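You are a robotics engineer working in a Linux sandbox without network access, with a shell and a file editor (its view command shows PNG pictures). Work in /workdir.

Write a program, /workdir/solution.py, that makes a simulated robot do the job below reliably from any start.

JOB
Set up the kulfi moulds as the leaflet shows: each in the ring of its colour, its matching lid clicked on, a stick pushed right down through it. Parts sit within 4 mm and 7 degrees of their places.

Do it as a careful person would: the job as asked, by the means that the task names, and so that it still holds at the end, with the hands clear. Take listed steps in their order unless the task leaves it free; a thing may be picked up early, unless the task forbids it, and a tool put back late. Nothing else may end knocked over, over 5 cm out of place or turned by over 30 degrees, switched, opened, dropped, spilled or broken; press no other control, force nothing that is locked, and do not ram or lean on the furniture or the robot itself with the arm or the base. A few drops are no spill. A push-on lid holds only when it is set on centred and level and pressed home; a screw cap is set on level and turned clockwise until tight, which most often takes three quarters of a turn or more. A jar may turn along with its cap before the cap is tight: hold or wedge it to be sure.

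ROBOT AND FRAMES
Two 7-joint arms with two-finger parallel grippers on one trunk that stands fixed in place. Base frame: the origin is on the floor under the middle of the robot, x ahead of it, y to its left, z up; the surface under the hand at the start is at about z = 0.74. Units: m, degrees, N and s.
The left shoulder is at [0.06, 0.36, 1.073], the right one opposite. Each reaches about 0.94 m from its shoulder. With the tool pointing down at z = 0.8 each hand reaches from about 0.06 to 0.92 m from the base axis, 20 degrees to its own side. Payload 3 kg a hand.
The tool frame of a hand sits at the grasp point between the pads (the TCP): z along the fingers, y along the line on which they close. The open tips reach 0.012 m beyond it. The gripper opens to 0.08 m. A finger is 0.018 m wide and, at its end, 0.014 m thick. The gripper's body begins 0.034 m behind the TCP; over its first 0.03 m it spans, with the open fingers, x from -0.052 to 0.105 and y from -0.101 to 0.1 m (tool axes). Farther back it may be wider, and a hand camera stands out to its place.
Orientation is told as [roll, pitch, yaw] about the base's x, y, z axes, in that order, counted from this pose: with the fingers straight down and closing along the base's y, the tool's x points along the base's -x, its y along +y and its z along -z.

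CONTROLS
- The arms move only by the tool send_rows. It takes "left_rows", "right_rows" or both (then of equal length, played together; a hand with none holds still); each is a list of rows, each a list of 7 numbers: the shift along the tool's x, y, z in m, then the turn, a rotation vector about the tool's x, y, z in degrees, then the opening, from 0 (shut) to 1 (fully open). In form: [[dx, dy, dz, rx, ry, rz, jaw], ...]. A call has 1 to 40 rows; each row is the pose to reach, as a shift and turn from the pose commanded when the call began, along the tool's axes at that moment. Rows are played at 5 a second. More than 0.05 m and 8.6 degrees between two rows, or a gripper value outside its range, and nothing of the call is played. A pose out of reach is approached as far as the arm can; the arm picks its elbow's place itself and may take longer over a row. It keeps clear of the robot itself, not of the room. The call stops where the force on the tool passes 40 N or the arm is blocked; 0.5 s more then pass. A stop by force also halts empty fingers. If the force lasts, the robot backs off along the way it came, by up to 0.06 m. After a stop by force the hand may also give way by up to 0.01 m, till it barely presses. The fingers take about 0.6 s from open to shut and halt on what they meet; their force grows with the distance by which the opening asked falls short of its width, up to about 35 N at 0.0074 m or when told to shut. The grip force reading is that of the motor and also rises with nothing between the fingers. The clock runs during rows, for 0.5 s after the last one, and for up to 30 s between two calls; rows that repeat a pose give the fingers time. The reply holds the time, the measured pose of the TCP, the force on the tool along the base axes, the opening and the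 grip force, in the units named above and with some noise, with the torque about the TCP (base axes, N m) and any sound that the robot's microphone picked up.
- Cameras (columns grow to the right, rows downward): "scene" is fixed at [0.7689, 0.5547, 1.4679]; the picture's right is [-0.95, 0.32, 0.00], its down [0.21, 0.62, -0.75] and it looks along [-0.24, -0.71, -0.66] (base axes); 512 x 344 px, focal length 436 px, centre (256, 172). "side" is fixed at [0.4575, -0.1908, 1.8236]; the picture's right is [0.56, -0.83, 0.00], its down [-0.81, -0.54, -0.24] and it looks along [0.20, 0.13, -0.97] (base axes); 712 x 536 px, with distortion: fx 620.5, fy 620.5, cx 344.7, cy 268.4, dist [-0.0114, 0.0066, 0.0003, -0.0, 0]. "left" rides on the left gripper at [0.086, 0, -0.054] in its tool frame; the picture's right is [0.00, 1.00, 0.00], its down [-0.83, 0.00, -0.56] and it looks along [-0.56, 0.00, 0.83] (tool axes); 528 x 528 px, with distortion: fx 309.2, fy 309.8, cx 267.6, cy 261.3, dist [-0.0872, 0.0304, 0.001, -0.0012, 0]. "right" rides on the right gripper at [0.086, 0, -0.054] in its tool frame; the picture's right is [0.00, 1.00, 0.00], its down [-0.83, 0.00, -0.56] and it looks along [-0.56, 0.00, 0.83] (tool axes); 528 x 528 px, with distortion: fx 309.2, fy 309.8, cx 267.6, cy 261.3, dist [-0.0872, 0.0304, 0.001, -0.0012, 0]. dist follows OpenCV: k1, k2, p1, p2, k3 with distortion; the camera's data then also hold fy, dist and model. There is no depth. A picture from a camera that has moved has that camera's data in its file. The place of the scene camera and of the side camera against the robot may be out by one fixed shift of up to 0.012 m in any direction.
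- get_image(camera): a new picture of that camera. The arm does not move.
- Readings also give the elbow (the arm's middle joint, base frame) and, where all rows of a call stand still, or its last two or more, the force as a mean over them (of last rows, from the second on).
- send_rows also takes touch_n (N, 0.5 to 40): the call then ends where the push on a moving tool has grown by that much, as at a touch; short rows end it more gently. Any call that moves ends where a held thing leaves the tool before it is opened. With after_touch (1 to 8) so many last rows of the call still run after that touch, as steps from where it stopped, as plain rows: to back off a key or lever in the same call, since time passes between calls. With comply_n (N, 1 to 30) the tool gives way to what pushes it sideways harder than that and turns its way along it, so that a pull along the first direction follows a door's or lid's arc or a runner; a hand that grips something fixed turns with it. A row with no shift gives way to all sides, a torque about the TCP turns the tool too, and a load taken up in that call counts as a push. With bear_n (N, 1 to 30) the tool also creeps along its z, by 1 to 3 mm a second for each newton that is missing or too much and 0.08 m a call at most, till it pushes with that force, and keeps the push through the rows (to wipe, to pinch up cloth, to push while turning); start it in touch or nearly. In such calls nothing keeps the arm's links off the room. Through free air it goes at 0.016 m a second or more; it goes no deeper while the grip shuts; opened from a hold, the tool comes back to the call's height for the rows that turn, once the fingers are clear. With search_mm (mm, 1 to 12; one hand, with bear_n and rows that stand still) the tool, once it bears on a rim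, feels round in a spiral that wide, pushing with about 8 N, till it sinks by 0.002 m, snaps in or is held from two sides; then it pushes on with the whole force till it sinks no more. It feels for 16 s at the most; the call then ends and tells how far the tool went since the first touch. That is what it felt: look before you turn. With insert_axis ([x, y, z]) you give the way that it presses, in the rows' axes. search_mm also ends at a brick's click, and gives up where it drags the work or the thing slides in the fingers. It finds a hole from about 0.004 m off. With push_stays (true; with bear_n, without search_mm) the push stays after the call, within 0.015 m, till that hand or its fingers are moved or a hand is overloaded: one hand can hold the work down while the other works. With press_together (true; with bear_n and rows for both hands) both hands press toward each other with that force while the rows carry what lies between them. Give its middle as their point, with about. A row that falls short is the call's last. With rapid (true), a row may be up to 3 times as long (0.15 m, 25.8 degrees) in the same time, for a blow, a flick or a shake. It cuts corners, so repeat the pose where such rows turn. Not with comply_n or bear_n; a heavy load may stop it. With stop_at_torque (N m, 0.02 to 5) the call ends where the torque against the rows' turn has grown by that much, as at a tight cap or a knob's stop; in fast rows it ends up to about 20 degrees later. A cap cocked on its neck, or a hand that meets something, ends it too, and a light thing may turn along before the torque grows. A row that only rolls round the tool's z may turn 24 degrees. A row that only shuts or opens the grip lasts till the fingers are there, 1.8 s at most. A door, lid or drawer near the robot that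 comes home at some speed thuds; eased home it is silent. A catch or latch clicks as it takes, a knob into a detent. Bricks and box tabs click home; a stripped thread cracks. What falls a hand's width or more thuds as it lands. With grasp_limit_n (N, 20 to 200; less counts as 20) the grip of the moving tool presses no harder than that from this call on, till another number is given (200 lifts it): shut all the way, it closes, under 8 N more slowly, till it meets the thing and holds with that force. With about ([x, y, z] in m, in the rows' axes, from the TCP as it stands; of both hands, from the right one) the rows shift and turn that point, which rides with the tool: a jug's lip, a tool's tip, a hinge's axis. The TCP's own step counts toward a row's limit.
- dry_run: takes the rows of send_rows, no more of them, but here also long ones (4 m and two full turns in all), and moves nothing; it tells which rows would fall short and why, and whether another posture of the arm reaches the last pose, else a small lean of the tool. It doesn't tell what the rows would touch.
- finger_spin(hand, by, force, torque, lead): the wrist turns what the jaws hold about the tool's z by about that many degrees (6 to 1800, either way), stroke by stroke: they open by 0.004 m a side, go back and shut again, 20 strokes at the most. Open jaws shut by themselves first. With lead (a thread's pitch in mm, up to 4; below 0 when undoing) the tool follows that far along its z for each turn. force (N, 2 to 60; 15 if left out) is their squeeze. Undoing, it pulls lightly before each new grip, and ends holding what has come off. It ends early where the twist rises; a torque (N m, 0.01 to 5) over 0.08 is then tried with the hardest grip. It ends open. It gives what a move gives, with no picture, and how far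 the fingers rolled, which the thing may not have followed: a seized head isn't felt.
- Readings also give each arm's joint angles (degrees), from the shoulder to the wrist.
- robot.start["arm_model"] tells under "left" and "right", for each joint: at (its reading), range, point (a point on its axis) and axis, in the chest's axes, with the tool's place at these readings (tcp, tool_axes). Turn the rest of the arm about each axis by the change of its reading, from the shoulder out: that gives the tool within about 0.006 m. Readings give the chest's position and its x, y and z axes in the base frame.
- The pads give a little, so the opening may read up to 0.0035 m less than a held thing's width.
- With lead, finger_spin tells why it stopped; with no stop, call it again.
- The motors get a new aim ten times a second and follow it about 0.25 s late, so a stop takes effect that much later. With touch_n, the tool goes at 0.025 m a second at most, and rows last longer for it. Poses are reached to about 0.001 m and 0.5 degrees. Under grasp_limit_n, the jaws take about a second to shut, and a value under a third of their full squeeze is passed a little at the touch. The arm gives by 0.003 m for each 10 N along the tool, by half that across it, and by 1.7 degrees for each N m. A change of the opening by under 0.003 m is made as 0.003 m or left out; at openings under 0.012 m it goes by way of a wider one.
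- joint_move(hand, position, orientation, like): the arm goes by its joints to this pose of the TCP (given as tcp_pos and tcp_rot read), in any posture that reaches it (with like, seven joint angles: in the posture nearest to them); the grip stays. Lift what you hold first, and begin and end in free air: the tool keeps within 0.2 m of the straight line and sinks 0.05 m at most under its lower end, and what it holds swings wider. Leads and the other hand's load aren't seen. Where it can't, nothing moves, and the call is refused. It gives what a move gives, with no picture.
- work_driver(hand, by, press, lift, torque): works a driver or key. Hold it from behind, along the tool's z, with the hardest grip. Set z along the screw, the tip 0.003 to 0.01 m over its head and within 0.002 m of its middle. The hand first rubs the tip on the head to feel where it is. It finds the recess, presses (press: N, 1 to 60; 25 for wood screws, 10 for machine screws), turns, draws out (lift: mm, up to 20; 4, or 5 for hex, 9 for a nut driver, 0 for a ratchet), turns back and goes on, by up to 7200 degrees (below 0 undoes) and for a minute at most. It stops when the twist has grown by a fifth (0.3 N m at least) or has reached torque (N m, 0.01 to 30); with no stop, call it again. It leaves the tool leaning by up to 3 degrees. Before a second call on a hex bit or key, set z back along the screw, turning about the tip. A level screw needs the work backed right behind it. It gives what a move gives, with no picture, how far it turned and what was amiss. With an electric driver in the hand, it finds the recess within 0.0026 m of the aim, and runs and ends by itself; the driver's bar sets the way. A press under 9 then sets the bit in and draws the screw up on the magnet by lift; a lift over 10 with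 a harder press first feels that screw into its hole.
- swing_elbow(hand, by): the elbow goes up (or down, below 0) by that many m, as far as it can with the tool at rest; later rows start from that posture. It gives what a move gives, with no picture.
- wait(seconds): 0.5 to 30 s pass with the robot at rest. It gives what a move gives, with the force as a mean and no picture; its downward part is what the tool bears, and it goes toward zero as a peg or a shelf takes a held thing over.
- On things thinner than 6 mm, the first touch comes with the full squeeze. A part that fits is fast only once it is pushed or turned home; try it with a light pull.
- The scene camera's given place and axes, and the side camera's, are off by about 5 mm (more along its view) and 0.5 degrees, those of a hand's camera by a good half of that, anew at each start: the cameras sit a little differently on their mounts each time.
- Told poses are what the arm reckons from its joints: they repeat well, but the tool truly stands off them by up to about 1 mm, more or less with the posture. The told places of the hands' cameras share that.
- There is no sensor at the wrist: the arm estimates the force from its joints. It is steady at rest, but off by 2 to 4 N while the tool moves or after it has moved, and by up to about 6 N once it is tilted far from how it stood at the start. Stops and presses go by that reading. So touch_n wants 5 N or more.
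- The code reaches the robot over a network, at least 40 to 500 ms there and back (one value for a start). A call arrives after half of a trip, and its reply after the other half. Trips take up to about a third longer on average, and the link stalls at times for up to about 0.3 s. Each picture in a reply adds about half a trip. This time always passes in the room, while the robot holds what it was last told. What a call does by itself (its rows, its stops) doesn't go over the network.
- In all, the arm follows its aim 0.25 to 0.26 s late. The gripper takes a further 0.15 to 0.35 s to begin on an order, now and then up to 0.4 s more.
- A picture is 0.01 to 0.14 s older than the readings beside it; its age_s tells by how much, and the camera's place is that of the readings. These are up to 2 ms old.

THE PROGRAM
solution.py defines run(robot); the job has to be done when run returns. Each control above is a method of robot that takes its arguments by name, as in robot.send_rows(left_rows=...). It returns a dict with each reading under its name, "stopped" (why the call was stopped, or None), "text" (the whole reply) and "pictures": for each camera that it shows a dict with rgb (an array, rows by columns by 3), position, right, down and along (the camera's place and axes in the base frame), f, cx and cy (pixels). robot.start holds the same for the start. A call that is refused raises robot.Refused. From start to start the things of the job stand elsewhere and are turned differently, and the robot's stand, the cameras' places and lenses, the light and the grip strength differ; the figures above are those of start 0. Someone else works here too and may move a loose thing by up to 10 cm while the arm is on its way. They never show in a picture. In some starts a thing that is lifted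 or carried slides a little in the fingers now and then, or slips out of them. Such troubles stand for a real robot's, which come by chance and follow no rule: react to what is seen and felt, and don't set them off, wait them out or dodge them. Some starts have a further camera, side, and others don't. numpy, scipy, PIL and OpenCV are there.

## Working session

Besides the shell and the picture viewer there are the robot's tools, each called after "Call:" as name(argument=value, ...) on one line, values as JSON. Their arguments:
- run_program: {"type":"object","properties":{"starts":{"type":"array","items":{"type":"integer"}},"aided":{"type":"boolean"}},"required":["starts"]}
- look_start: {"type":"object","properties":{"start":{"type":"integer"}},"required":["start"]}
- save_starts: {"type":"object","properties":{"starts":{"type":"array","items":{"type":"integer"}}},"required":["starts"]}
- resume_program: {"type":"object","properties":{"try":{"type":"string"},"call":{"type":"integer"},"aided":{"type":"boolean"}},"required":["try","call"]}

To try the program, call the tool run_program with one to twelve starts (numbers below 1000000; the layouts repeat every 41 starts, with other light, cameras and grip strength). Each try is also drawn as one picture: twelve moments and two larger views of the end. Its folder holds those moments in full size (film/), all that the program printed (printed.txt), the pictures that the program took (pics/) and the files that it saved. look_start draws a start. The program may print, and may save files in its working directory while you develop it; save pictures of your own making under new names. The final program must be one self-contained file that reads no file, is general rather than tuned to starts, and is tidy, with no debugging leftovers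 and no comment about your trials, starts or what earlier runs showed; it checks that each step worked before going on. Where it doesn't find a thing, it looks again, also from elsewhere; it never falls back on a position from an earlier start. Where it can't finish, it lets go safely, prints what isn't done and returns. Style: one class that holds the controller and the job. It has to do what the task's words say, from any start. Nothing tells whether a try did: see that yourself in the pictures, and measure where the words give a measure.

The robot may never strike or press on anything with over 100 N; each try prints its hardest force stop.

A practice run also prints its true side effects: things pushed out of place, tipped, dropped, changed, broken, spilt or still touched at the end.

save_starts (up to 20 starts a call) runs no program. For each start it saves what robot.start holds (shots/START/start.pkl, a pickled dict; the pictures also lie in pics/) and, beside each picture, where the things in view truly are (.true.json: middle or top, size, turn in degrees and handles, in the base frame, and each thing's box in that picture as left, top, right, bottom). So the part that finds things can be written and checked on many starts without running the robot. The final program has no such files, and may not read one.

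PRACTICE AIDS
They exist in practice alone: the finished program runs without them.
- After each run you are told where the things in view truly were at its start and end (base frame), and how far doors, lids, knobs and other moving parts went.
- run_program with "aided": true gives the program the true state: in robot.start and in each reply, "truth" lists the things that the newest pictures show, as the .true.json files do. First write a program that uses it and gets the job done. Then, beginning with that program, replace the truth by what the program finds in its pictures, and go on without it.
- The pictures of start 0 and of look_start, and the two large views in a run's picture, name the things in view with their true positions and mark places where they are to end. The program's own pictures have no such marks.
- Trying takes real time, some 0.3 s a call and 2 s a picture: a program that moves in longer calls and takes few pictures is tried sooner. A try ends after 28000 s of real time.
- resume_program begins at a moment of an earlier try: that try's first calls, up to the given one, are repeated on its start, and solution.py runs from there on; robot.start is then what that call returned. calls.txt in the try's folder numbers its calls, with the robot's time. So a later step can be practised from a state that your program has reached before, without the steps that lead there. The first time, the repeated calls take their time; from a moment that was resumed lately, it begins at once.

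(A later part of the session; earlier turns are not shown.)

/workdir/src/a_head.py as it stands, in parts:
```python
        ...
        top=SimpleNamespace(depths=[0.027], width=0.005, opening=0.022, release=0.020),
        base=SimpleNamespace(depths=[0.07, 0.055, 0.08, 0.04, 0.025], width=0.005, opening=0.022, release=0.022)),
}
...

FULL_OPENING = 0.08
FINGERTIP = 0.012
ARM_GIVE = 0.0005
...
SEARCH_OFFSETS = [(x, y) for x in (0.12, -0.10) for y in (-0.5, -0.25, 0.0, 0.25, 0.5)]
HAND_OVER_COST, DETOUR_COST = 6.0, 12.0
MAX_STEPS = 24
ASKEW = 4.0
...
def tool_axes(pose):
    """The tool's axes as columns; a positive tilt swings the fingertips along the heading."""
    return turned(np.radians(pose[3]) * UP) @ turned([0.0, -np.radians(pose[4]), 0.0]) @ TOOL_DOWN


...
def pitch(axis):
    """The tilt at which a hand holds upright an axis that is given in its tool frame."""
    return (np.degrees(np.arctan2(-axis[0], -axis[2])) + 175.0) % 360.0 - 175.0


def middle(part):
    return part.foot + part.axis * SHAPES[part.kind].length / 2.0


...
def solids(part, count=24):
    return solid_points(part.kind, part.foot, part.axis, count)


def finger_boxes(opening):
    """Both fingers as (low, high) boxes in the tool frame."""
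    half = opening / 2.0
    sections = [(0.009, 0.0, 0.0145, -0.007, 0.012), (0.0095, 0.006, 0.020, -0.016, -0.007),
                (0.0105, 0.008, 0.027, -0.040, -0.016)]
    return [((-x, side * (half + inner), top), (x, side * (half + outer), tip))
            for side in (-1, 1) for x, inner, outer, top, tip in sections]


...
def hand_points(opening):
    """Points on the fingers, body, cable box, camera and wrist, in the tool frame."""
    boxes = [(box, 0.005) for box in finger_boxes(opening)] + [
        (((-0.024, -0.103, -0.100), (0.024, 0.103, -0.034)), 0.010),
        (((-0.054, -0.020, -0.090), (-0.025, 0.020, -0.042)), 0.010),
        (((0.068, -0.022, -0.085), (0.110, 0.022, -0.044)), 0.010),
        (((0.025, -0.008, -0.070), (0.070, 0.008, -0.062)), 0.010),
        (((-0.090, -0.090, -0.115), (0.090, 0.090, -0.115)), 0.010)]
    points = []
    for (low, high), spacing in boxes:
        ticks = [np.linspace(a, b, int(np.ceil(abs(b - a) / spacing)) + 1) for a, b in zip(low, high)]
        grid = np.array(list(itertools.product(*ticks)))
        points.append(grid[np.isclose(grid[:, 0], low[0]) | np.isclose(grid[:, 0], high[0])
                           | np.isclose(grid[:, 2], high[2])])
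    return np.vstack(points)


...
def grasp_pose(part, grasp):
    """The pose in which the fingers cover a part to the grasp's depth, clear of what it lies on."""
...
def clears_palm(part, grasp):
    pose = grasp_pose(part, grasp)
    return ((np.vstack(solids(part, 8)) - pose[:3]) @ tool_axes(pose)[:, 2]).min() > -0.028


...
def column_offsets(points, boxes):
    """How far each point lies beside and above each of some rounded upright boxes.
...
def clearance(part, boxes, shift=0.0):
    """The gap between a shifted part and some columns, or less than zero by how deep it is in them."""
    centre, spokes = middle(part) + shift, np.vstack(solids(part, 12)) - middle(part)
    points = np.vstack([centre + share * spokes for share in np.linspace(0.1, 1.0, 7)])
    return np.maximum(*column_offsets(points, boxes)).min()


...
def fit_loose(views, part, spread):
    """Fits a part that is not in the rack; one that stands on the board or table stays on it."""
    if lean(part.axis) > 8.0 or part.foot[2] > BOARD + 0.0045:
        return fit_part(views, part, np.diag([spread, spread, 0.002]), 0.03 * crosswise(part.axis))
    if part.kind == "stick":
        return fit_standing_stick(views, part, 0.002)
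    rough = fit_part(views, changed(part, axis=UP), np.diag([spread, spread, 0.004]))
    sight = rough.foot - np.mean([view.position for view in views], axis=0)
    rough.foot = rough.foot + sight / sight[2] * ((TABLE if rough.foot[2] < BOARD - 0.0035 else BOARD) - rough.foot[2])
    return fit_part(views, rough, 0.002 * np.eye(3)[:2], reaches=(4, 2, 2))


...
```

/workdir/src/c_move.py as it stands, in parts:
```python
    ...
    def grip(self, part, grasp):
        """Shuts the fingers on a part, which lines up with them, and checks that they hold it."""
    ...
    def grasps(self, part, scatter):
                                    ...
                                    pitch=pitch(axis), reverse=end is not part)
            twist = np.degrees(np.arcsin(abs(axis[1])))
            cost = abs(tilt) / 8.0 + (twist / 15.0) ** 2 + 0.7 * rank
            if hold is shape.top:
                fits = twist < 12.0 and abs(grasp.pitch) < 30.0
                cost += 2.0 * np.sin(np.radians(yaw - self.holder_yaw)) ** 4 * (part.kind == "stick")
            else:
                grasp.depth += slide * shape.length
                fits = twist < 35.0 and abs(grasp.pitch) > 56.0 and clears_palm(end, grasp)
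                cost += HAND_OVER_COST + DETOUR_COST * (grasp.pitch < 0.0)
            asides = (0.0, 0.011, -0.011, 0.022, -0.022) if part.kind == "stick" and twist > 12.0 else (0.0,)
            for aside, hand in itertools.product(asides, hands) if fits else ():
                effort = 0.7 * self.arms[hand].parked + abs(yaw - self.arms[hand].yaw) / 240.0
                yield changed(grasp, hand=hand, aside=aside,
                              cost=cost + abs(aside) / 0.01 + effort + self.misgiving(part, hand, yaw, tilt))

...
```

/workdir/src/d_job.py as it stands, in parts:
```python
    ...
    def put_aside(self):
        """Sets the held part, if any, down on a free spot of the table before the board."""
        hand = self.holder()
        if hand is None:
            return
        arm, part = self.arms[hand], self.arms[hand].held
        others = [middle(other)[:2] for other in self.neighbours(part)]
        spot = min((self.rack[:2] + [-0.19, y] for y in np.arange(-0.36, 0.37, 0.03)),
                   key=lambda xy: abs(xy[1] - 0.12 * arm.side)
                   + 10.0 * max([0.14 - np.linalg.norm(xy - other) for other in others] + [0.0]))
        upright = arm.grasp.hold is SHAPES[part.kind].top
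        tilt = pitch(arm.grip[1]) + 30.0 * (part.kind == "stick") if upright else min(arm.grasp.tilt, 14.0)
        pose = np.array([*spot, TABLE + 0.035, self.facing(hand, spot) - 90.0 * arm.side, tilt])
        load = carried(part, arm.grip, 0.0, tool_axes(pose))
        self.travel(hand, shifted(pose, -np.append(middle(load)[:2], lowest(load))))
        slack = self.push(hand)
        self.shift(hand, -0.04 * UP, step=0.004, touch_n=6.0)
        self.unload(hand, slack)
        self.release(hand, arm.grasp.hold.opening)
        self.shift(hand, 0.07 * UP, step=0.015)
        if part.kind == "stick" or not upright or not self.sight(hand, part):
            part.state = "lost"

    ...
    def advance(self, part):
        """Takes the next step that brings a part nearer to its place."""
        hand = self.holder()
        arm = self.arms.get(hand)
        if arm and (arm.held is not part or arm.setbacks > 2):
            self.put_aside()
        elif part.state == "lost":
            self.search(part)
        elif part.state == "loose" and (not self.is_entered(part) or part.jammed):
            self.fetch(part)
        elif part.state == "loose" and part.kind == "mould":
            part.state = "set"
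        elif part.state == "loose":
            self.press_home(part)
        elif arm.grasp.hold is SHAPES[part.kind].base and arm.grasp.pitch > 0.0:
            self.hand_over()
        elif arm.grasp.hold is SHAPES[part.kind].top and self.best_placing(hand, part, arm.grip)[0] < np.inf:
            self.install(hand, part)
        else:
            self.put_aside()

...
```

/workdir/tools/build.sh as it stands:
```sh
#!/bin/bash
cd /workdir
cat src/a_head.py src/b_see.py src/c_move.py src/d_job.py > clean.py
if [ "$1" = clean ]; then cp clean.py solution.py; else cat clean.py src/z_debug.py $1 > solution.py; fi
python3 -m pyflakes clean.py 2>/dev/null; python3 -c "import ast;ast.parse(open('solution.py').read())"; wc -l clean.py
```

```bash
cd /workdir; cat > tools/ed.py <<'E'
def sub(path, old, new):
    s=open(path).read()
    assert s.count(old)==1, (s.count(old), path, old[:60])
    open(path,'w').write(s.replace(old,new))
A,B,C,D,Z=['/workdir/src/'+n for n in ('a_head.py','b_see.py','c_move.py','d_job.py','z_debug.py')]
E
python3 - <<'E'
exec(open('tools/ed.py').read())
sub(A,'''    boxes = [(box, 0.005) for box in finger_boxes(opening)] + [
        (((-0.024, -0.103, -0.100), (0.024, 0.103, -0.034)), 0.010),
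        (((-0.054, -0.020, -0.090), (-0.025, 0.020, -0.042)), 0.010),
        (((0.068, -0.022, -0.085), (0.110, 0.022, -0.044)), 0.010),
        (((0.025, -0.008, -0.070), (0.070, 0.008, -0.062)), 0.010),
        (((-0.090, -0.090, -0.115), (0.090, 0.090, -0.115)), 0.010)]
''','''    boxes = [(box, 0.005) for box in finger_boxes(opening)] + [(box, 0.010) for box in HAND_BOXES]
''')
sub(A,'''    """Points on the fingers, body, cable box, camera and wrist, in the tool frame."""''','''    """Points on the fingers and the rest of the hand, in the tool frame."""''')
sub(A,'''FULL_OPENING = 0.08
''','''# The gripper's body, cable box, camera, camera bracket and wrist as (low, high) boxes in the tool frame.
HAND_BOXES = np.array([[(-0.024, -0.103, -0.100), (0.024, 0.103, -0.034)],
                       [(-0.054, -0.020, -0.090), (-0.025, 0.020, -0.042)],
                       [(0.068, -0.022, -0.085), (0.110, 0.022, -0.044)],
                       [(0.025, -0.008, -0.070), (0.070, 0.008, -0.062)],
                       [(-0.090, -0.090, -0.115), (0.090, 0.090, -0.115)]])
FULL_OPENING = 0.08
''')
sub(A,'''    pose = grasp_pose(part, grasp)
    return ((np.vstack(solids(part, 8)) - pose[:3]) @ tool_axes(pose)[:, 2]).min() > -0.028
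''','''    """Whether a grasp keeps a part out of the hand's boxes."""
    pose = grasp_pose(part, grasp)
    points = ((filling(part) - pose[:3]) @ tool_axes(pose))[:, None]
    return not np.all((points > HAND_BOXES[:, 0] - 0.006) & (points < HAND_BOXES[:, 1] + 0.006), axis=2).any()
''')
sub(A,'''def finger_boxes(opening):''','''def filling(part):
    """Points spread through a part."""
    centre = middle(part)
    return (centre + np.linspace(0.1, 1.0, 7)[:, None, None] * (np.vstack(solids(part, 12)) - centre)).reshape(-1, 3)


def finger_boxes(opening):''')
sub(A,'''    centre, spokes = middle(part) + shift, np.vstack(solids(part, 12)) - middle(part)
    points = np.vstack([centre + share * spokes for share in np.linspace(0.1, 1.0, 7)])
    return np.maximum(*column_offsets(points, boxes)).min()
''','''    return np.maximum(*column_offsets(filling(part) + shift, boxes)).min()
''')
sub(A,"HAND_OVER_COST, DETOUR_COST = 6.0, 12.0\n","HAND_OVER_PITCH = 56.0\nHAND_OVER_COST, DETOUR_COST = 6.0, 12.0\n")
sub(C,'''                fits = twist < 35.0 and abs(grasp.pitch) > 56.0 and clears_palm(end, grasp)
                cost += HAND_OVER_COST + DETOUR_COST * (grasp.pitch < 0.0)
''','''                fits = (twist < 35.0 and (part.kind == "stick" or abs(grasp.pitch) > HAND_OVER_PITCH)
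                        and clears_palm(end, grasp))
                cost += HAND_OVER_COST + DETOUR_COST * (grasp.pitch < HAND_OVER_PITCH)
''')
sub(D,"arm.grasp.pitch > 0.0:","arm.grasp.pitch > HAND_OVER_PITCH:")
sub(D,'''        tilt = pitch(arm.grip[1]) + 30.0 * (part.kind == "stick") if upright else min(arm.grasp.tilt, 14.0)
''','''        if part.kind == "stick":
            tilt = np.clip((pitch(arm.grip[1]) + 20.0) % 180.0 - 110.0, -28.0, 14.0)
        else:
            tilt = pitch(arm.grip[1]) if upright else min(arm.grasp.tilt, 14.0)
''')
sub(D,'''"""Sets the held part, if any, down on a free spot of the table before the board."""''','''"""Sets the held part, if any, down on a free spot of the table before the board; a stick is laid down."""''')
sub(A,"depths=[0.07, 0.055, 0.08, 0.04, 0.025]","depths=[0.07, 0.055, 0.083, 0.04, 0.025]")
E
tools/build.sh; (timeout 560 python3 tools/t_lean4.py 1 24 > /tmp/a.txt &  timeout 560 python3 tools/t_lean4.py 2 24 > /tmp/b.txt; wait); cat /tmp/a.txt /tmp/b.txt | grep -v " ok$" | cut -c1-260; cat /tmp/a.txt /tmp/b.txt | wc -l
```

```text
1833 clean.py
start13 rack [0.67, -0.01] d 0.133 y 0.10 lean 68 az -60 CLOSELY None 45s
start10 rack [0.67, -0.06] d 0.132 y 0.02 lean 51 az 6 CLOSELY ('right', 0, -2, np.float64(0.079), 0.0, 127, True) 4s
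start21 rack [0.62, -0.16] d 0.133 y 0.05 lean 65 az -54 CLOSELY None 44s
48
```

```bash
cd /workdir; tools/build.sh src/y_inject.py
```

```text
1833 clean.py
```

Call:
run_program(starts=[17,29,33,34,35,36,37,38,39,22,23,24], aided=true)

```text
start 17: the program ran to its end; ended at 1084 s after 624 calls; force stops 0; side effects: none; picture: runs/015_start17/film.png
truly, at the start (base frame, m): red mould middle [0.777, 0.113, 0.786], turned 116.0 degrees; bamboo stick middle [0.766, 0.04, 0.811], turned -90.0 degrees; yellow mould middle [0.537, 0.124, 0.786], turned 133.0 degrees; bamboo stick middle [0.766, 0.0, 0.811], turned -90.0 degrees; green mould middle [0.646, 0.228, 0.786], turned 54.0 degrees; bamboo stick middle [0.766, -0.04, 0.811], turned -90.0 degrees; blue mould middle [0.793, 0.19, 0.786], turned -38.0 degrees; bamboo stick middle [0.766, -0.08, 0.811], turned -90.0 degrees; pink mould middle [0.543, 0.219, 0.786], turned -148.0 degrees; bamboo stick middle [0.766, -0.12, 0.811], turned -90.0 degrees; purple mould middle [0.633, 0.084, 0.786], turned 179.0 degrees; bamboo stick middle [0.766, -0.16, 0.811], turned -90.0 degrees; red mould lid middle [0.566, -0.34, 0.761], turned -90.0 degrees; yellow mould lid middle [0.726, -0.233, 0.761], turned -152.0 degrees; green mould lid middle [0.643, -0.235, 0.761], turned 145.0 degrees; blue mould lid middle [0.566, -0.25, 0.761], turned -90.0 degrees
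truly, at the end (base frame, m): red mould middle [0.65, 0.008, 0.792], turned 127.0 degrees; bamboo stick middle [0.583, 0.008, 0.82], turned -102.0 degrees; yellow mould middle [0.65, -0.059, 0.792], turned 126.0 degrees; bamboo stick middle [0.582, -0.06, 0.82], turned -76.0 degrees; green mould middle [0.651, -0.128, 0.792], turned -117.0 degrees; bamboo stick middle [0.583, -0.128, 0.82], turned 141.0 degrees; blue mould middle [0.583, 0.008, 0.792], turned -66.0 degrees; bamboo stick middle [0.65, 0.008, 0.82], turned -131.0 degrees; pink mould middle [0.582, -0.06, 0.792], turned -165.0 degrees; bamboo stick middle [0.65, -0.059, 0.82], turned -114.0 degrees; purple mould middle [0.583, -0.128, 0.792], turned -152.0 degrees; bamboo stick middle [0.651, -0.128, 0.82], turned -125.0 degrees; red mould lid middle [0.65, 0.008, 0.834], turned -49.0 degrees; yellow mould lid middle [0.65, -0.059, 0.834], turned -118.0 degrees; green mould lid middle [0.651, -0.128, 0.834], turned 98.0 degrees; blue mould lid middle [0.583, 0.008, 0.834], turned -90.0 degrees
Setback: the green ring's mould slipped out of the fingers
Setback: the yellow ring's mould slipped out of the fingers
Setback: the pink ring's mould slipped out of the fingers
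Setback: the blue ring's mould slipped out of the fingers
Setback: the blue ring's lid slipped out of the fingers
Setback: the red ring's stick slipped out of the fingers
Setback: the purple ring's stick slipped out of the fingers
All six moulds are set up.

start 29: the program ran to its end; ended at 756 s after 474 calls; force stops 0; side effects: none; picture: runs/015_start29/film.png
truly, at the start (base frame, m): red mould middle [0.784, 0.075, 0.786], turned 36.0 degrees; bamboo stick middle [0.766, -0.01, 0.811], turned -90.0 degrees; yellow mould middle [0.59, 0.099, 0.786], turned 10.0 degrees; bamboo stick middle [0.766, -0.05, 0.811], turned -90.0 degrees; green mould middle [0.653, 0.144, 0.786], turned -177.0 degrees; bamboo stick middle [0.766, -0.09, 0.811], turned -90.0 degrees; blue mould middle [0.775, 0.15, 0.786], turned -62.0 degrees; bamboo stick middle [0.766, -0.13, 0.811], turned -90.0 degrees; pink mould middle [0.542, 0.195, 0.786], turned -104.0 degrees; bamboo stick middle [0.766, -0.17, 0.811], turned -90.0 degrees; purple mould middle [0.694, 0.056, 0.786], turned -89.0 degrees; bamboo stick middle [0.766, -0.21, 0.811], turned -90.0 degrees; red mould lid middle [0.612, -0.46, 0.761], turned 4.0 degrees; yellow mould lid middle [0.744, -0.28, 0.761], turned 111.0 degrees; green mould lid middle [0.636, -0.302, 0.761], turned -86.0 degrees; blue mould lid middle [0.523, -0.322, 0.761], turned -103.0 degrees
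truly, at the end (base frame, m): red mould middle [0.65, -0.041, 0.792], turned 36.0 degrees; bamboo stick middle [0.582, -0.11, 0.82], turned -58.0 degrees; yellow mould middle [0.651, -0.11, 0.792], turned 2.0 degrees; bamboo stick middle [0.582, -0.177, 0.82], turned -124.0 degrees; green mould middle [0.651, -0.178, 0.792], turned 152.0 degrees; bamboo stick middle [0.65, -0.041, 0.82], turned -114.0 degrees; blue mould middle [0.582, -0.042, 0.792], turned -83.0 degrees; bamboo stick middle [0.651, -0.11, 0.82], turned -16.0 degrees; pink mould middle [0.582, -0.11, 0.792], turned -124.0 degrees; bamboo stick middle [0.581, -0.041, 0.82], turned -130.0 degrees; purple mould middle [0.582, -0.177, 0.792], turned -88.0 degrees; bamboo stick middle [0.651, -0.178, 0.82], turned -124.0 degrees; red mould lid middle [0.65, -0.041, 0.834], turned 55.0 degrees; yellow mould lid middle [0.651, -0.11, 0.834], turned 130.0 degrees; green mould lid middle [0.651, -0.178, 0.834], turned -129.0 degrees; blue mould lid middle [0.582, -0.042, 0.834], turned -72.0 degrees
Setback: the yellow ring's stick slipped out of the fingers
Setback: the pink ring's stick slipped out of the fingers
All six moulds are set up.

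start 33: the program ran to its end; ended at 1025 s after 536 calls; force stops 1, the hardest at 40 N; side effects: none; picture: runs/015_start33/film.png
truly, at the start (base frame, m): red mould middle [0.767, 0.099, 0.786], turned -96.0 degrees; bamboo stick middle [0.765, 0.04, 0.812], turned -90.0 degrees; yellow mould middle [0.566, 0.13, 0.786], turned -90.0 degrees; bamboo stick middle [0.765, 0.0, 0.812], turned -90.0 degrees; green mould middle [0.657, 0.264, 0.786], turned -19.0 degrees; bamboo stick middle [0.765, -0.04, 0.812], turned -90.0 degrees; blue mould middle [0.79, 0.277, 0.786], turned -28.0 degrees; bamboo stick middle [0.765, -0.08, 0.812], turned -90.0 degrees; pink mould middle [0.533, 0.208, 0.786], turned 129.0 degrees; bamboo stick middle [0.765, -0.12, 0.812], turned -90.0 degrees; purple mould middle [0.64, 0.191, 0.786], turned -176.0 degrees; bamboo stick middle [0.765, -0.16, 0.812], turned -90.0 degrees; red mould lid middle [0.566, -0.34, 0.761], turned -90.0 degrees; yellow mould lid middle [0.76, -0.215, 0.761], turned -40.0 degrees; green mould lid middle [0.663, -0.216, 0.761], turned -136.0 degrees; blue mould lid middle [0.583, -0.275, 0.761], turned 172.0 degrees
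truly, at the end (base frame, m): red mould middle [0.65, 0.008, 0.792], turned -85.0 degrees; bamboo stick middle [0.582, 0.008, 0.82], turned -138.0 degrees; yellow mould middle [0.65, -0.06, 0.792], turned -101.0 degrees; bamboo stick middle [0.581, -0.06, 0.82], turned -114.0 degrees; green mould middle [0.65, -0.128, 0.792], turned -87.0 degrees; bamboo stick middle [0.582, -0.127, 0.82], turned -114.0 degrees; blue mould middle [0.582, 0.008, 0.792], turned -61.0 degrees; bamboo stick middle [0.65, 0.008, 0.82], turned 6.0 degrees; pink mould middle [0.582, -0.06, 0.792], turned 108.0 degrees; bamboo stick middle [0.65, -0.06, 0.82], turned -103.0 degrees; purple mould middle [0.582, -0.127, 0.792], turned 163.0 degrees; bamboo stick middle [0.65, -0.128, 0.82], turned -124.0 degrees; red mould lid middle [0.65, 0.008, 0.834], turned -70.0 degrees; yellow mould lid middle [0.65, -0.06, 0.834], turned 61.0 degrees; green mould lid middle [0.65, -0.128, 0.834], turned 153.0 degrees; blue mould lid middle [0.582, 0.008, 0.834], turned 166.0 degrees
Setback: the purple ring's lid slipped out of the fingers
Setback: the pink ring's lid slipped out of the fingers
Setback: the yellow ring's stick slipped out of the fingers
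Setback: the red ring's stick slipped out of the fingers
Setback: row 1 steps farther than a row can; nothing moved
Setback: the blue ring's stick slipped out of the fingers
All six moulds are set up.

start 34: the program ran to its end; ended at 1503 s after 819 calls; force stops 0; side effects: none; picture: runs/015_start34/film.png
truly, at the start (base frame, m): red mould middle [0.803, 0.064, 0.786], turned 166.0 degrees; bamboo stick middle [0.815, -0.01, 0.812], turned -90.0 degrees; yellow mould middle [0.616, 0.08, 0.786], turned -90.0 degrees; bamboo stick middle [0.815, -0.05, 0.812], turned -90.0 degrees; green mould middle [0.72, 0.159, 0.786], turned -139.0 degrees; bamboo stick middle [0.815, -0.09, 0.812], turned -90.0 degrees; blue mould middle [0.831, 0.239, 0.786], turned 111.0 degrees; bamboo stick middle [0.815, -0.13, 0.812], turned -90.0 degrees; pink mould middle [0.632, 0.199, 0.786], turned -7.0 degrees; bamboo stick middle [0.815, -0.17, 0.812], turned -90.0 degrees; purple mould middle [0.685, 0.065, 0.786], turned -141.0 degrees; bamboo stick middle [0.815, -0.21, 0.812], turned -90.0 degrees; red mould lid middle [0.616, -0.39, 0.761], turned -90.0 degrees; yellow mould lid middle [0.809, -0.262, 0.761], turned 158.0 degrees; green mould lid middle [0.686, -0.29, 0.761], turned 158.0 degrees; blue mould lid middle [0.593, -0.309, 0.761], turned -103.0 degrees
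truly, at the end (base frame, m): red mould middle [0.7, -0.042, 0.792], turned 156.0 degrees; bamboo stick middle [0.631, -0.109, 0.82], turned 68.0 degrees; yellow mould middle [0.701, -0.109, 0.792], turned 126.0 degrees; bamboo stick middle [0.632, -0.178, 0.82], turned -124.0 degrees; green mould middle [0.701, -0.177, 0.792], turned -113.0 degrees; bamboo stick middle [0.7, -0.042, 0.82], turned -104.0 degrees; blue mould middle [0.632, -0.041, 0.792], turned 81.0 degrees; bamboo stick middle [0.701, -0.109, 0.82], turned -124.0 degrees; pink mould middle [0.631, -0.109, 0.792], turned -72.0 degrees; bamboo stick middle [0.701, -0.177, 0.82], turned -124.0 degrees; purple mould middle [0.633, -0.178, 0.792], turned 151.0 degrees; bamboo stick middle [0.755, -0.127, 0.751], turned 5.0 degrees; red mould lid middle [0.7, -0.042, 0.834], turned -39.0 degrees; yellow mould lid middle [0.701, -0.109, 0.834], turned 178.0 degrees; green mould lid middle [0.701, -0.177, 0.834], turned 109.0 degrees; blue mould lid middle [0.632, -0.041, 0.834], turned -3.0 degrees
Setback: the yellow ring's mould slipped out of the fingers
Setback: the purple ring's mould slipped out of the fingers
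Setback: the blue ring's lid slipped out of the fingers
Setback: the green ring's stick slipped out of the fingers
Setback: the red ring's stick slipped out of the fingers
Setback: the pink ring's stick slipped out of the fingers
Setback: no hand can get at the blue ring's stick
Setback: no hand can get at the blue ring's stick
Setback: the blue ring's stick was not found

start 35: the program ran to its end; ended at 1069 s after 558 calls; force stops 0; side effects: none; picture: runs/015_start35/film.png
truly, at the start (base frame, m): red mould middle [0.785, 0.087, 0.786], turned 101.0 degrees; bamboo stick middle [0.815, 0.04, 0.812], turned -90.0 degrees; yellow mould middle [0.637, 0.148, 0.786], turned 68.0 degrees; bamboo stick middle [0.815, 0.0, 0.812], turned -90.0 degrees; green mould middle [0.716, 0.26, 0.786], turned 15.0 degrees; bamboo stick middle [0.815, -0.04, 0.812], turned -90.0 degrees; blue mould middle [0.789, 0.29, 0.786], turned -30.0 degrees; bamboo stick middle [0.815, -0.08, 0.812], turned -90.0 degrees; pink mould middle [0.586, 0.282, 0.786], turned -41.0 degrees; bamboo stick middle [0.815, -0.12, 0.812], turned -90.0 degrees; purple mould middle [0.713, 0.194, 0.786], turned 178.0 degrees; bamboo stick middle [0.815, -0.16, 0.812], turned -90.0 degrees; red mould lid middle [0.632, -0.333, 0.761], turned -128.0 degrees; yellow mould lid middle [0.859, -0.233, 0.761], turned 98.0 degrees; green mould lid middle [0.689, -0.231, 0.761], turned -12.0 degrees; blue mould lid middle [0.616, -0.25, 0.761], turned -90.0 degrees
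truly, at the end (base frame, m): red mould middle [0.7, 0.008, 0.792], turned 70.0 degrees; bamboo stick middle [0.632, 0.008, 0.82], turned -102.0 degrees; yellow mould middle [0.7, -0.061, 0.792], turned 45.0 degrees; bamboo stick middle [0.632, -0.06, 0.82], turned -94.0 degrees; green mould middle [0.701, -0.127, 0.792], turned -15.0 degrees; bamboo stick middle [0.633, -0.127, 0.82], turned -112.0 degrees; blue mould middle [0.632, 0.008, 0.792], turned -59.0 degrees; bamboo stick middle [0.7, 0.008, 0.82], turned -104.0 degrees; pink mould middle [0.633, -0.06, 0.792], turned -73.0 degrees; bamboo stick middle [0.7, -0.06, 0.82], turned -24.0 degrees; purple mould middle [0.633, -0.127, 0.792], turned 158.0 degrees; bamboo stick middle [0.701, -0.127, 0.82], turned -124.0 degrees; red mould lid middle [0.7, 0.008, 0.834], turned -99.0 degrees; yellow mould lid middle [0.7, -0.061, 0.834], turned 147.0 degrees; green mould lid middle [0.701, -0.127, 0.834], turned -71.0 degrees; blue mould lid middle [0.632, 0.008, 0.834], turned -90.0 degrees
Setback: the red ring's mould slipped out of the fingers
Setback: the yellow ring's stick slipped out of the fingers
Setback: the hand met something on its way to the yellow ring's stick
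Setback: the hand met something on its way to the yellow ring's stick
Setback: the hand met something on its way to the yellow ring's stick
All six moulds are set up.

start 36: the program ran to its end; ended at 955 s after 510 calls; force stops 0; side effects: none; picture: runs/015_start36/film.png
truly, at the start (base frame, m): red mould middle [0.83, 0.163, 0.786], turned -87.0 degrees; bamboo stick middle [0.815, 0.09, 0.812], turned -90.0 degrees; yellow mould middle [0.608, 0.229, 0.786], turned 95.0 degrees; bamboo stick middle [0.815, 0.05, 0.812], turned -90.0 degrees; green mould middle [0.705, 0.337, 0.786], turned 70.0 degrees; bamboo stick middle [0.815, 0.01, 0.812], turned -90.0 degrees; blue mould middle [0.833, 0.302, 0.786], turned 169.0 degrees; bamboo stick middle [0.815, -0.03, 0.812], turned -90.0 degrees; pink mould middle [0.635, 0.301, 0.786], turned 27.0 degrees; bamboo stick middle [0.815, -0.07, 0.812], turned -90.0 degrees; purple mould middle [0.706, 0.18, 0.786], turned -90.0 degrees; bamboo stick middle [0.815, -0.11, 0.812], turned -90.0 degrees; red mould lid middle [0.577, -0.282, 0.761], turned -23.0 degrees; yellow mould lid middle [0.791, -0.164, 0.761], turned 150.0 degrees; green mould lid middle [0.706, -0.2, 0.761], turned -90.0 degrees; blue mould lid middle [0.623, -0.174, 0.761], turned -57.0 degrees
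truly, at the end (base frame, m): red mould middle [0.701, 0.057, 0.792], turned -76.0 degrees; bamboo stick middle [0.632, -0.078, 0.82], turned -102.0 degrees; yellow mould middle [0.7, -0.01, 0.792], turned 117.0 degrees; bamboo stick middle [0.769, 0.008, 0.751], turned 5.0 degrees; green mould middle [0.7, -0.077, 0.792], turned 42.0 degrees; bamboo stick middle [0.701, 0.057, 0.82], turned -83.0 degrees; blue mould middle [0.633, 0.058, 0.792], turned 136.0 degrees; bamboo stick middle [0.633, 0.058, 0.82], turned -68.0 degrees; pink mould middle [0.633, -0.011, 0.792], turned -4.0 degrees; bamboo stick middle [0.7, -0.01, 0.82], turned -94.0 degrees; purple mould middle [0.632, -0.079, 0.792], turned -104.0 degrees; bamboo stick middle [0.7, -0.077, 0.82], turned -102.0 degrees; red mould lid middle [0.701, 0.057, 0.834], turned 8.0 degrees; yellow mould lid middle [0.7, -0.01, 0.834], turned 179.0 degrees; green mould lid middle [0.7, -0.077, 0.834], turned -130.0 degrees; blue mould lid middle [0.633, 0.058, 0.834], turned -74.0 degrees
Setback: the yellow ring's mould slipped out of the fingers
Setback: the pink ring's lid slipped out of the fingers
Setback: the red ring's stick slipped out of the fingers
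Setback: the purple ring's stick slipped out of the fingers
Setback: no hand can get at the pink ring's stick
Setback: no hand can get at the pink ring's stick
Setback: no hand can get at the pink ring's stick
Setback: no hand can get at the pink ring's stick
Not done: pink ring's stick

start 37: the program ran to its end; ended at 978 s after 601 calls; force stops 1, the hardest at 40 N; side effects: none; picture: runs/015_start37/film.png
truly, at the start (base frame, m): red mould middle [0.773, 0.082, 0.786], turned -10.0 degrees; bamboo stick middle [0.765, 0.04, 0.812], turned -90.0 degrees; yellow mould middle [0.524, 0.16, 0.786], turned 9.0 degrees; bamboo stick middle [0.765, 0.0, 0.812], turned -90.0 degrees; green mould middle [0.677, 0.27, 0.786], turned 3.0 degrees; bamboo stick middle [0.765, -0.04, 0.812], turned -90.0 degrees; blue mould middle [0.803, 0.217, 0.786], turned -27.0 degrees; bamboo stick middle [0.765, -0.08, 0.812], turned -90.0 degrees; pink mould middle [0.582, 0.26, 0.786], turned -34.0 degrees; bamboo stick middle [0.765, -0.12, 0.812], turned -90.0 degrees; purple mould middle [0.629, 0.15, 0.786], turned -23.0 degrees; bamboo stick middle [0.765, -0.16, 0.812], turned -90.0 degrees; red mould lid middle [0.566, -0.34, 0.761], turned -90.0 degrees; yellow mould lid middle [0.748, -0.225, 0.761], turned 110.0 degrees; green mould lid middle [0.656, -0.25, 0.761], turned -90.0 degrees; blue mould lid middle [0.566, -0.25, 0.761], turned -90.0 degrees
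truly, at the end (base frame, m): red mould middle [0.651, 0.009, 0.792], turned -102.0 degrees; bamboo stick middle [0.581, 0.009, 0.82], turned -102.0 degrees; yellow mould middle [0.65, -0.061, 0.793], turned -15.0 degrees; bamboo stick middle [0.583, -0.06, 0.82], turned -76.0 degrees; green mould middle [0.651, -0.128, 0.792], turned -39.0 degrees; bamboo stick middle [0.581, -0.128, 0.82], turned 58.0 degrees; blue mould middle [0.582, 0.009, 0.792], turned -41.0 degrees; bamboo stick middle [0.651, 0.009, 0.82], turned -114.0 degrees; pink mould middle [0.583, -0.06, 0.792], turned -85.0 degrees; bamboo stick middle [0.649, -0.059, 0.821], turned -132.0 degrees; purple mould middle [0.581, -0.128, 0.792], turned -43.0 degrees; bamboo stick middle [0.651, -0.128, 0.82], turned -124.0 degrees; red mould lid middle [0.651, 0.009, 0.834], turned -51.0 degrees; yellow mould lid middle [0.649, -0.06, 0.834], turned -153.0 degrees; green mould lid middle [0.651, -0.128, 0.834], turned -140.0 degrees; blue mould lid middle [0.582, 0.009, 0.834], turned -89.0 degrees
Setback: the green ring's mould slipped out of the fingers
Setback: the blue ring's mould slipped out of the fingers
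Setback: the blue ring's mould could not be made out in the fingers
Setback: the blue ring's mould could not be made out in the fingers
Setback: the blue ring's mould could not be made out in the fingers
Setback: the pink ring's lid slipped out of the fingers
Setback: the purple ring's stick slipped out of the fingers
Setback: the blue ring's stick slipped out of the fingers
All six moulds are set up.

start 38: the program ran to its end; ended at 1501 s after 854 calls; force stops 0; side effects: none; picture: runs/015_start38/film.png
truly, at the start (base frame, m): red mould middle [0.721, 0.237, 0.786], turned 68.0 degrees; bamboo stick middle [0.765, 0.14, 0.812], turned -90.0 degrees; yellow mould middle [0.566, 0.23, 0.786], turned -90.0 degrees; bamboo stick middle [0.765, 0.1, 0.812], turned -90.0 degrees; green mould middle [0.641, 0.304, 0.786], turned 83.0 degrees; bamboo stick middle [0.765, 0.06, 0.812], turned -90.0 degrees; blue mould middle [0.699, 0.39, 0.786], turned 143.0 degrees; bamboo stick middle [0.765, 0.02, 0.812], turned -90.0 degrees; pink mould middle [0.545, 0.301, 0.786], turned 13.0 degrees; bamboo stick middle [0.765, -0.02, 0.812], turned -90.0 degrees; purple mould middle [0.641, 0.235, 0.786], turned -8.0 degrees; bamboo stick middle [0.765, -0.06, 0.812], turned -90.0 degrees; red mould lid middle [0.566, -0.24, 0.761], turned -90.0 degrees; yellow mould lid middle [0.746, -0.15, 0.761], turned -90.0 degrees; green mould lid middle [0.671, -0.134, 0.761], turned 81.0 degrees; blue mould lid middle [0.586, -0.135, 0.761], turned -39.0 degrees
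truly, at the end (base frame, m): red mould middle [0.651, 0.108, 0.792], turned 41.0 degrees; bamboo stick middle [0.582, 0.107, 0.82], turned -92.0 degrees; yellow mould middle [0.65, 0.039, 0.792], turned -100.0 degrees; bamboo stick middle [0.583, 0.04, 0.82], turned -66.0 degrees; green mould middle [0.65, -0.028, 0.792], turned 95.0 degrees; bamboo stick middle [0.583, -0.029, 0.82], turned -76.0 degrees; blue mould middle [0.582, 0.107, 0.792], turned 103.0 degrees; bamboo stick middle [0.651, 0.108, 0.82], turned -104.0 degrees; pink mould middle [0.583, 0.04, 0.792], turned -15.0 degrees; bamboo stick middle [0.65, 0.039, 0.82], turned -104.0 degrees; purple mould middle [0.583, -0.029, 0.792], turned -16.0 degrees; bamboo stick middle [0.766, -0.06, 0.811], turned -90.0 degrees; red mould lid middle [0.651, 0.108, 0.834], turned -67.0 degrees; yellow mould lid middle [0.65, 0.039, 0.834], turned -72.0 degrees; green mould lid middle [0.65, -0.028, 0.834], turned 32.0 degrees; blue mould lid middle [0.582, 0.107, 0.834], turned -52.0 degrees
Setback: the green ring's lid was not seen in its place
Setback: the green ring's lid was not found
Setback: the green ring's lid was not found
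Setback: the green ring's lid was not found
Setback: the blue ring's lid slipped out of the fingers
Setback: the blue ring's stick slipped out of the fingers
Setback: the green ring's mould was not found
Setback: the green ring's mould was not found

start 39: the program ran to its end; ended at 1140 s after 611 calls; force stops 1, the hardest at 40 N; side effects: none; picture: runs/015_start39/film.png
truly, at the start (base frame, m): red mould middle [0.778, 0.152, 0.786], turned 3.0 degrees; bamboo stick middle [0.815, 0.09, 0.812], turned -90.0 degrees; yellow mould middle [0.581, 0.198, 0.786], turned -94.0 degrees; bamboo stick middle [0.815, 0.05, 0.812], turned -90.0 degrees; green mould middle [0.706, 0.27, 0.786], turned -90.0 degrees; bamboo stick middle [0.815, 0.01, 0.812], turned -90.0 degrees; blue mould middle [0.853, 0.254, 0.786], turned 115.0 degrees; bamboo stick middle [0.815, -0.03, 0.812], turned -90.0 degrees; pink mould middle [0.616, 0.27, 0.786], turned -90.0 degrees; bamboo stick middle [0.815, -0.07, 0.812], turned -90.0 degrees; purple mould middle [0.695, 0.203, 0.786], turned 142.0 degrees; bamboo stick middle [0.815, -0.11, 0.812], turned -90.0 degrees; red mould lid middle [0.664, -0.28, 0.761], turned -150.0 degrees; yellow mould lid middle [0.826, -0.155, 0.761], turned 93.0 degrees; green mould lid middle [0.694, -0.165, 0.761], turned -146.0 degrees; blue mould lid middle [0.615, -0.18, 0.761], turned 82.0 degrees
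truly, at the end (base frame, m): red mould middle [0.7, 0.058, 0.792], turned -27.0 degrees; bamboo stick middle [0.632, -0.009, 0.82], turned -166.0 degrees; yellow mould middle [0.7, -0.01, 0.792], turned -98.0 degrees; bamboo stick middle [0.631, -0.077, 0.82], turned -76.0 degrees; green mould middle [0.7, -0.078, 0.792], turned 88.0 degrees; bamboo stick middle [0.7, 0.058, 0.82], turned -95.0 degrees; blue mould middle [0.631, 0.059, 0.792], turned 83.0 degrees; bamboo stick middle [0.631, 0.059, 0.82], turned -68.0 degrees; pink mould middle [0.632, -0.009, 0.792], turned -120.0 degrees; bamboo stick middle [0.7, -0.01, 0.82], turned -104.0 degrees; purple mould middle [0.631, -0.077, 0.792], turned 9.0 degrees; bamboo stick middle [0.7, -0.078, 0.82], turned -101.0 degrees; red mould lid middle [0.7, 0.058, 0.834], turned -119.0 degrees; yellow mould lid middle [0.7, -0.01, 0.834], turned 172.0 degrees; green mould lid middle [0.7, -0.078, 0.834], turned 148.0 degrees; blue mould lid middle [0.631, 0.059, 0.834], turned 69.0 degrees
Setback: the green ring's mould slipped out of the fingers
Setback: the red ring's lid slipped out of the fingers
Setback: the red ring's stick slipped out of the fingers
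Setback: the pink ring's stick slipped out of the fingers
Setback: no hand can get at the pink ring's stick
Setback: no hand can get at the pink ring's stick
All six moulds are set up.

start 22: the program ran to its end; ended at 1205 s after 612 calls; force stops 0; side effects: kulfi stick is still touched; picture: runs/015_start22/film.png
truly, at the start (base frame, m): red mould middle [0.735, 0.219, 0.786], turned -151.0 degrees; bamboo stick middle [0.765, 0.14, 0.812], turned -90.0 degrees; yellow mould middle [0.542, 0.274, 0.786], turned -30.0 degrees; bamboo stick middle [0.765, 0.1, 0.812], turned -90.0 degrees; green mould middle [0.701, 0.385, 0.786], turned 170.0 degrees; bamboo stick middle [0.765, 0.06, 0.812], turned -90.0 degrees; blue mould middle [0.78, 0.314, 0.786], turned -82.0 degrees; bamboo stick middle [0.765, 0.02, 0.812], turned -90.0 degrees; pink mould middle [0.546, 0.385, 0.786], turned -61.0 degrees; bamboo stick middle [0.765, -0.02, 0.812], turned -90.0 degrees; purple mould middle [0.627, 0.257, 0.786], turned -167.0 degrees; bamboo stick middle [0.765, -0.06, 0.812], turned -90.0 degrees; red mould lid middle [0.566, -0.24, 0.761], turned -90.0 degrees; yellow mould lid middle [0.786, -0.151, 0.761], turned -155.0 degrees; green mould lid middle [0.653, -0.162, 0.761], turned 145.0 degrees; blue mould lid middle [0.548, -0.162, 0.761], turned 109.0 degrees
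truly, at the end (base frame, m): red mould middle [0.651, 0.108, 0.792], turned 95.0 degrees; bamboo stick middle [0.723, 0.073, 0.751], turned 152.0 degrees; yellow mould middle [0.651, 0.041, 0.792], turned -62.0 degrees; bamboo stick middle [0.583, -0.029, 0.82], turned -76.0 degrees; green mould middle [0.651, -0.027, 0.792], turned 144.0 degrees; bamboo stick middle [0.651, 0.108, 0.82], turned -66.0 degrees; blue mould middle [0.582, 0.109, 0.792], turned -113.0 degrees; bamboo stick middle [0.431, 0.451, 0.998], turned 75.0 degrees; pink mould middle [0.583, 0.041, 0.792], turned -101.0 degrees; bamboo stick middle [0.651, 0.041, 0.82], turned -107.0 degrees; purple mould middle [0.583, -0.028, 0.792], turned 75.0 degrees; bamboo stick middle [0.651, -0.027, 0.82], turned -114.0 degrees; red mould lid middle [0.651, 0.108, 0.834], turned -70.0 degrees; yellow mould lid middle [0.651, 0.041, 0.834], turned -97.0 degrees; green mould lid middle [0.651, -0.027, 0.834], turned 115.0 degrees; blue mould lid middle [0.582, 0.109, 0.834], turned 131.0 degrees
in the fingers
Setback: it found no way there; nothing moved
Setback: it found no way there; nothing moved
Setback: it found no way there; nothing moved
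Setback: it found no way there; nothing moved
Setback: it found no way there; nothing moved
Setback: it found no way there; nothing moved
Setback: it found no way there; nothing moved
Setback: it found no way there; nothing moved
Setback: it found no way there; nothing moved
Setback: it found no way there; nothing moved
Setback: it found no way there; nothing moved
Setback: it found no way there; nothing moved
Setback: it found no way there; nothing moved
Setback: it found no way there; nothing moved
Setback: it found no way there; nothing moved
Setback: it found no way there; nothing moved
Setback: it found no way there; nothing moved
Setback: it found no way there; nothing moved
Setback: it found no way there; nothing moved
Setback: it found no way there; nothing moved
Setback: it found no way there; nothing moved
Setback: it found no way there; nothing moved
Setback: it found no way there; nothing moved
Setback: it found no way there; nothing moved
Setback: it found no way there; nothing moved
Setback: it found no way there; nothing moved
Setback: it found no way there; nothing moved
Setback: it found no way there; nothing moved
Setback: it found no way there; nothing moved
Setback: it found no way there; nothing moved
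Setback: it found no way there; nothing moved
Setback: it found no way there; nothing moved
Setback: it found no way there; nothing moved
Setback: it found no way there; nothing moved
Setback: it found no way there; nothing moved
Setback: it found no way there; nothing moved
Setback: it found no way there; nothing moved
Setback: it found no way there; nothing moved
Setback: it found no way there; nothing moved
Setback: it found no way there; nothing moved
Setback: it found no way there; nothing moved
Setback: it found no way there; nothing moved
Setback: it found no way there; nothing moved
Setback: it found no way there; nothing moved
Setback: it found no way there; nothing moved
Setback: it found no way there; nothing moved
Setback: it found no way there; nothing moved
Setback: it found no way there; nothing moved
Setback: it found no way there; nothing moved
Setback: it found no way there; nothing moved
Setback: it found no way there; nothing moved
Setback: it found no way there; nothing moved
Setback: it found no way there; nothing moved
Not done: pink ring's stick, blue ring's stick

start 23: the program ran to its end; ended at 770 s after 492 calls; force stops 0; side effects: none; picture: runs/015_start23/film.png
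truly, at the start (base frame, m): red mould middle [0.784, 0.165, 0.786], turned 47.0 degrees; bamboo stick middle [0.815, 0.09, 0.812], turned -90.0 degrees; yellow mould middle [0.624, 0.204, 0.786], turned 147.0 degrees; bamboo stick middle [0.815, 0.05, 0.812], turned -90.0 degrees; green mould middle [0.747, 0.337, 0.786], turned 93.0 degrees; bamboo stick middle [0.815, 0.01, 0.812], turned -90.0 degrees; blue mould middle [0.87, 0.278, 0.786], turned -39.0 degrees; bamboo stick middle [0.815, -0.03, 0.812], turned -90.0 degrees; pink mould middle [0.592, 0.294, 0.786], turned -66.0 degrees; bamboo stick middle [0.815, -0.07, 0.812], turned -90.0 degrees; purple mould middle [0.698, 0.137, 0.786], turned -174.0 degrees; bamboo stick middle [0.815, -0.11, 0.812], turned -90.0 degrees; red mould lid middle [0.577, -0.276, 0.761], turned 38.0 degrees; yellow mould lid middle [0.824, -0.19, 0.761], turned 3.0 degrees; green mould lid middle [0.681, -0.17, 0.761], turned -92.0 degrees; blue mould lid middle [0.616, -0.2, 0.761], turned -90.0 degrees
truly, at the end (base frame, m): red mould middle [0.701, 0.057, 0.792], turned 25.0 degrees; bamboo stick middle [0.633, 0.058, 0.82], turned -102.0 degrees; yellow mould middle [0.7, -0.01, 0.792], turned 127.0 degrees; bamboo stick middle [0.632, -0.01, 0.82], turned -114.0 degrees; green mould middle [0.701, -0.078, 0.792], turned 62.0 degrees; bamboo stick middle [0.632, -0.077, 0.82], turned -114.0 degrees; blue mould middle [0.633, 0.058, 0.792], turned -71.0 degrees; bamboo stick middle [0.701, 0.057, 0.82], turned -94.0 degrees; pink mould middle [0.632, -0.01, 0.792], turned -98.0 degrees; bamboo stick middle [0.7, -0.011, 0.82], turned -104.0 degrees; purple mould middle [0.632, -0.077, 0.792], turned -135.0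 degrees; bamboo stick middle [0.701, -0.078, 0.82], turned -165.0 degrees; red mould lid middle [0.701, 0.057, 0.834], turned 66.0 degrees; yellow mould lid middle [0.7, -0.01, 0.834], turned -5.0 degrees; green mould lid middle [0.701, -0.078, 0.834], turned -143.0 degrees; blue mould lid middle [0.633, 0.058, 0.834], turned -92.0 degrees
Setback: the purple ring's lid slipped out of the fingers
Setback: the green ring's stick slipped out of the fingers
Setback: the pink ring's stick slipped out of the fingers
All six moulds are set up.

start 24: the program ran to its end; ended at 1206 s after 748 calls; force stops 0; side effects: kulfi stick is still touched; picture: runs/015_start24/film.png
truly, at the start (base frame, m): red mould middle [0.85, 0.033, 0.786], turned -48.0 degrees; bamboo stick middle [0.815, -0.06, 0.812], turned -90.0 degrees; yellow mould middle [0.584, 0.06, 0.786], turned 3.0 degrees; bamboo stick middle [0.815, -0.1, 0.812], turned -90.0 degrees; green mould middle [0.752, 0.177, 0.786], turned 60.0 degrees; bamboo stick middle [0.815, -0.14, 0.812], turned -90.0 degrees; blue mould middle [0.826, 0.165, 0.786], turned 41.0 degrees; bamboo stick middle [0.815, -0.18, 0.812], turned -90.0 degrees; pink mould middle [0.6, 0.158, 0.786], turned 77.0 degrees; bamboo stick middle [0.815, -0.22, 0.812], turned -90.0 degrees; purple mould middle [0.731, 0.001, 0.786], turned 157.0 degrees; bamboo stick middle [0.815, -0.26, 0.812], turned -90.0 degrees; red mould lid middle [0.616, -0.44, 0.761], turned -90.0 degrees; yellow mould lid middle [0.806, -0.333, 0.761], turned 34.0 degrees; green mould lid middle [0.693, -0.336, 0.761], turned -106.0 degrees; blue mould lid middle [0.616, -0.35, 0.761], turned -90.0 degrees
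truly, at the end (base frame, m): red mould middle [0.701, -0.091, 0.792], turned -46.0 degrees; bamboo stick middle [0.816, -0.06, 0.811], turned -90.0 degrees; yellow mould middle [0.7, -0.16, 0.792], turned 2.0 degrees; bamboo stick middle [0.403, -0.45, 1.051], turned 90.0 degrees; green mould middle [0.7, -0.228, 0.792], turned 40.0 degrees; bamboo stick middle [0.632, -0.229, 0.82], turned -125.0 degrees; blue mould middle [0.632, -0.092, 0.792], turned 21.0 degrees; bamboo stick middle [0.701, -0.091, 0.82], turned -114.0 degrees; pink mould middle [0.632, -0.16, 0.792], turned 77.0 degrees; bamboo stick middle [0.7, -0.16, 0.82], turned -124.0 degrees; purple mould middle [0.632, -0.228, 0.792], turned -121.0 degrees; bamboo stick middle [0.701, -0.228, 0.82], turned -134.0 degrees; red mould lid middle [0.701, -0.091, 0.834], turned -36.0 degrees; yellow mould lid middle [0.7, -0.16, 0.834], turned -7.0 degrees; green mould lid middle [0.7, -0.228, 0.834], turned -42.0 degrees; blue mould lid middle [0.632, -0.092, 0.834], turned -76.0 degrees
 nothing moved
Setback: it found no way there; nothing moved
Setback: it found no way there; nothing moved
Setback: it found no way there; nothing moved
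Setback: it found no way there; nothing moved
Setback: it found no way there; nothing moved
Setback: it found no way there; nothing moved
Setback: it found no way there; nothing moved
Setback: it found no way there; nothing moved
Setback: it found no way there; nothing moved
Setback: it found no way there; nothing moved
Setback: it found no way there; nothing moved
Setback: it found no way there; nothing moved
Setback: it found no way there; nothing moved
Setback: it found no way there; nothing moved
Setback: it found no way there; nothing moved
Setback: it found no way there; nothing moved
Setback: it found no way there; nothing moved
Setback: it found no way there; nothing moved
Setback: it found no way there; nothing moved
Setback: it found no way there; nothing moved
Setback: it found no way there; nothing moved
Setback: it found no way there; nothing moved
Setback: it found no way there; nothing moved
Setback: it found no way there; nothing moved
Setback: it found no way there; nothing moved
Setback: it found no way there; nothing moved
Setback: it found no way there; nothing moved
Setback: it found no way there; nothing moved
Setback: it found no way there; nothing moved
Setback: it found no way there; nothing moved
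Setback: it found no way there; nothing moved
Setback: it found no way there; nothing moved
Setback: it found no way there; nothing moved
Setback: it found no way there; nothing moved
Setback: it found no way there; nothing moved
Setback: it found no way there; nothing moved
Setback: it found no way there; nothing moved
Setback: it found no way there; nothing moved
Setback: it found no way there; nothing moved
Setback: it found no way there; nothing moved
Setback: it found no way there; nothing moved
Setback: it found no way there; nothing moved
Setback: it found no way there; nothing moved
Setback: it found no way there; nothing moved
Setback: it found no way there; nothing moved
Setback: it found no way there; nothing moved
Setback: it found no way there; nothing moved
Setback: it found no way there; nothing moved
Setback: it found no way there; nothing moved
Setback: it found no way there; nothing moved
Setback: it found no way there; nothing moved
Setback: it found no way there; nothing moved
Setback: it found no way there; nothing moved
Not done: pink ring's stick, blue ring's stick
```

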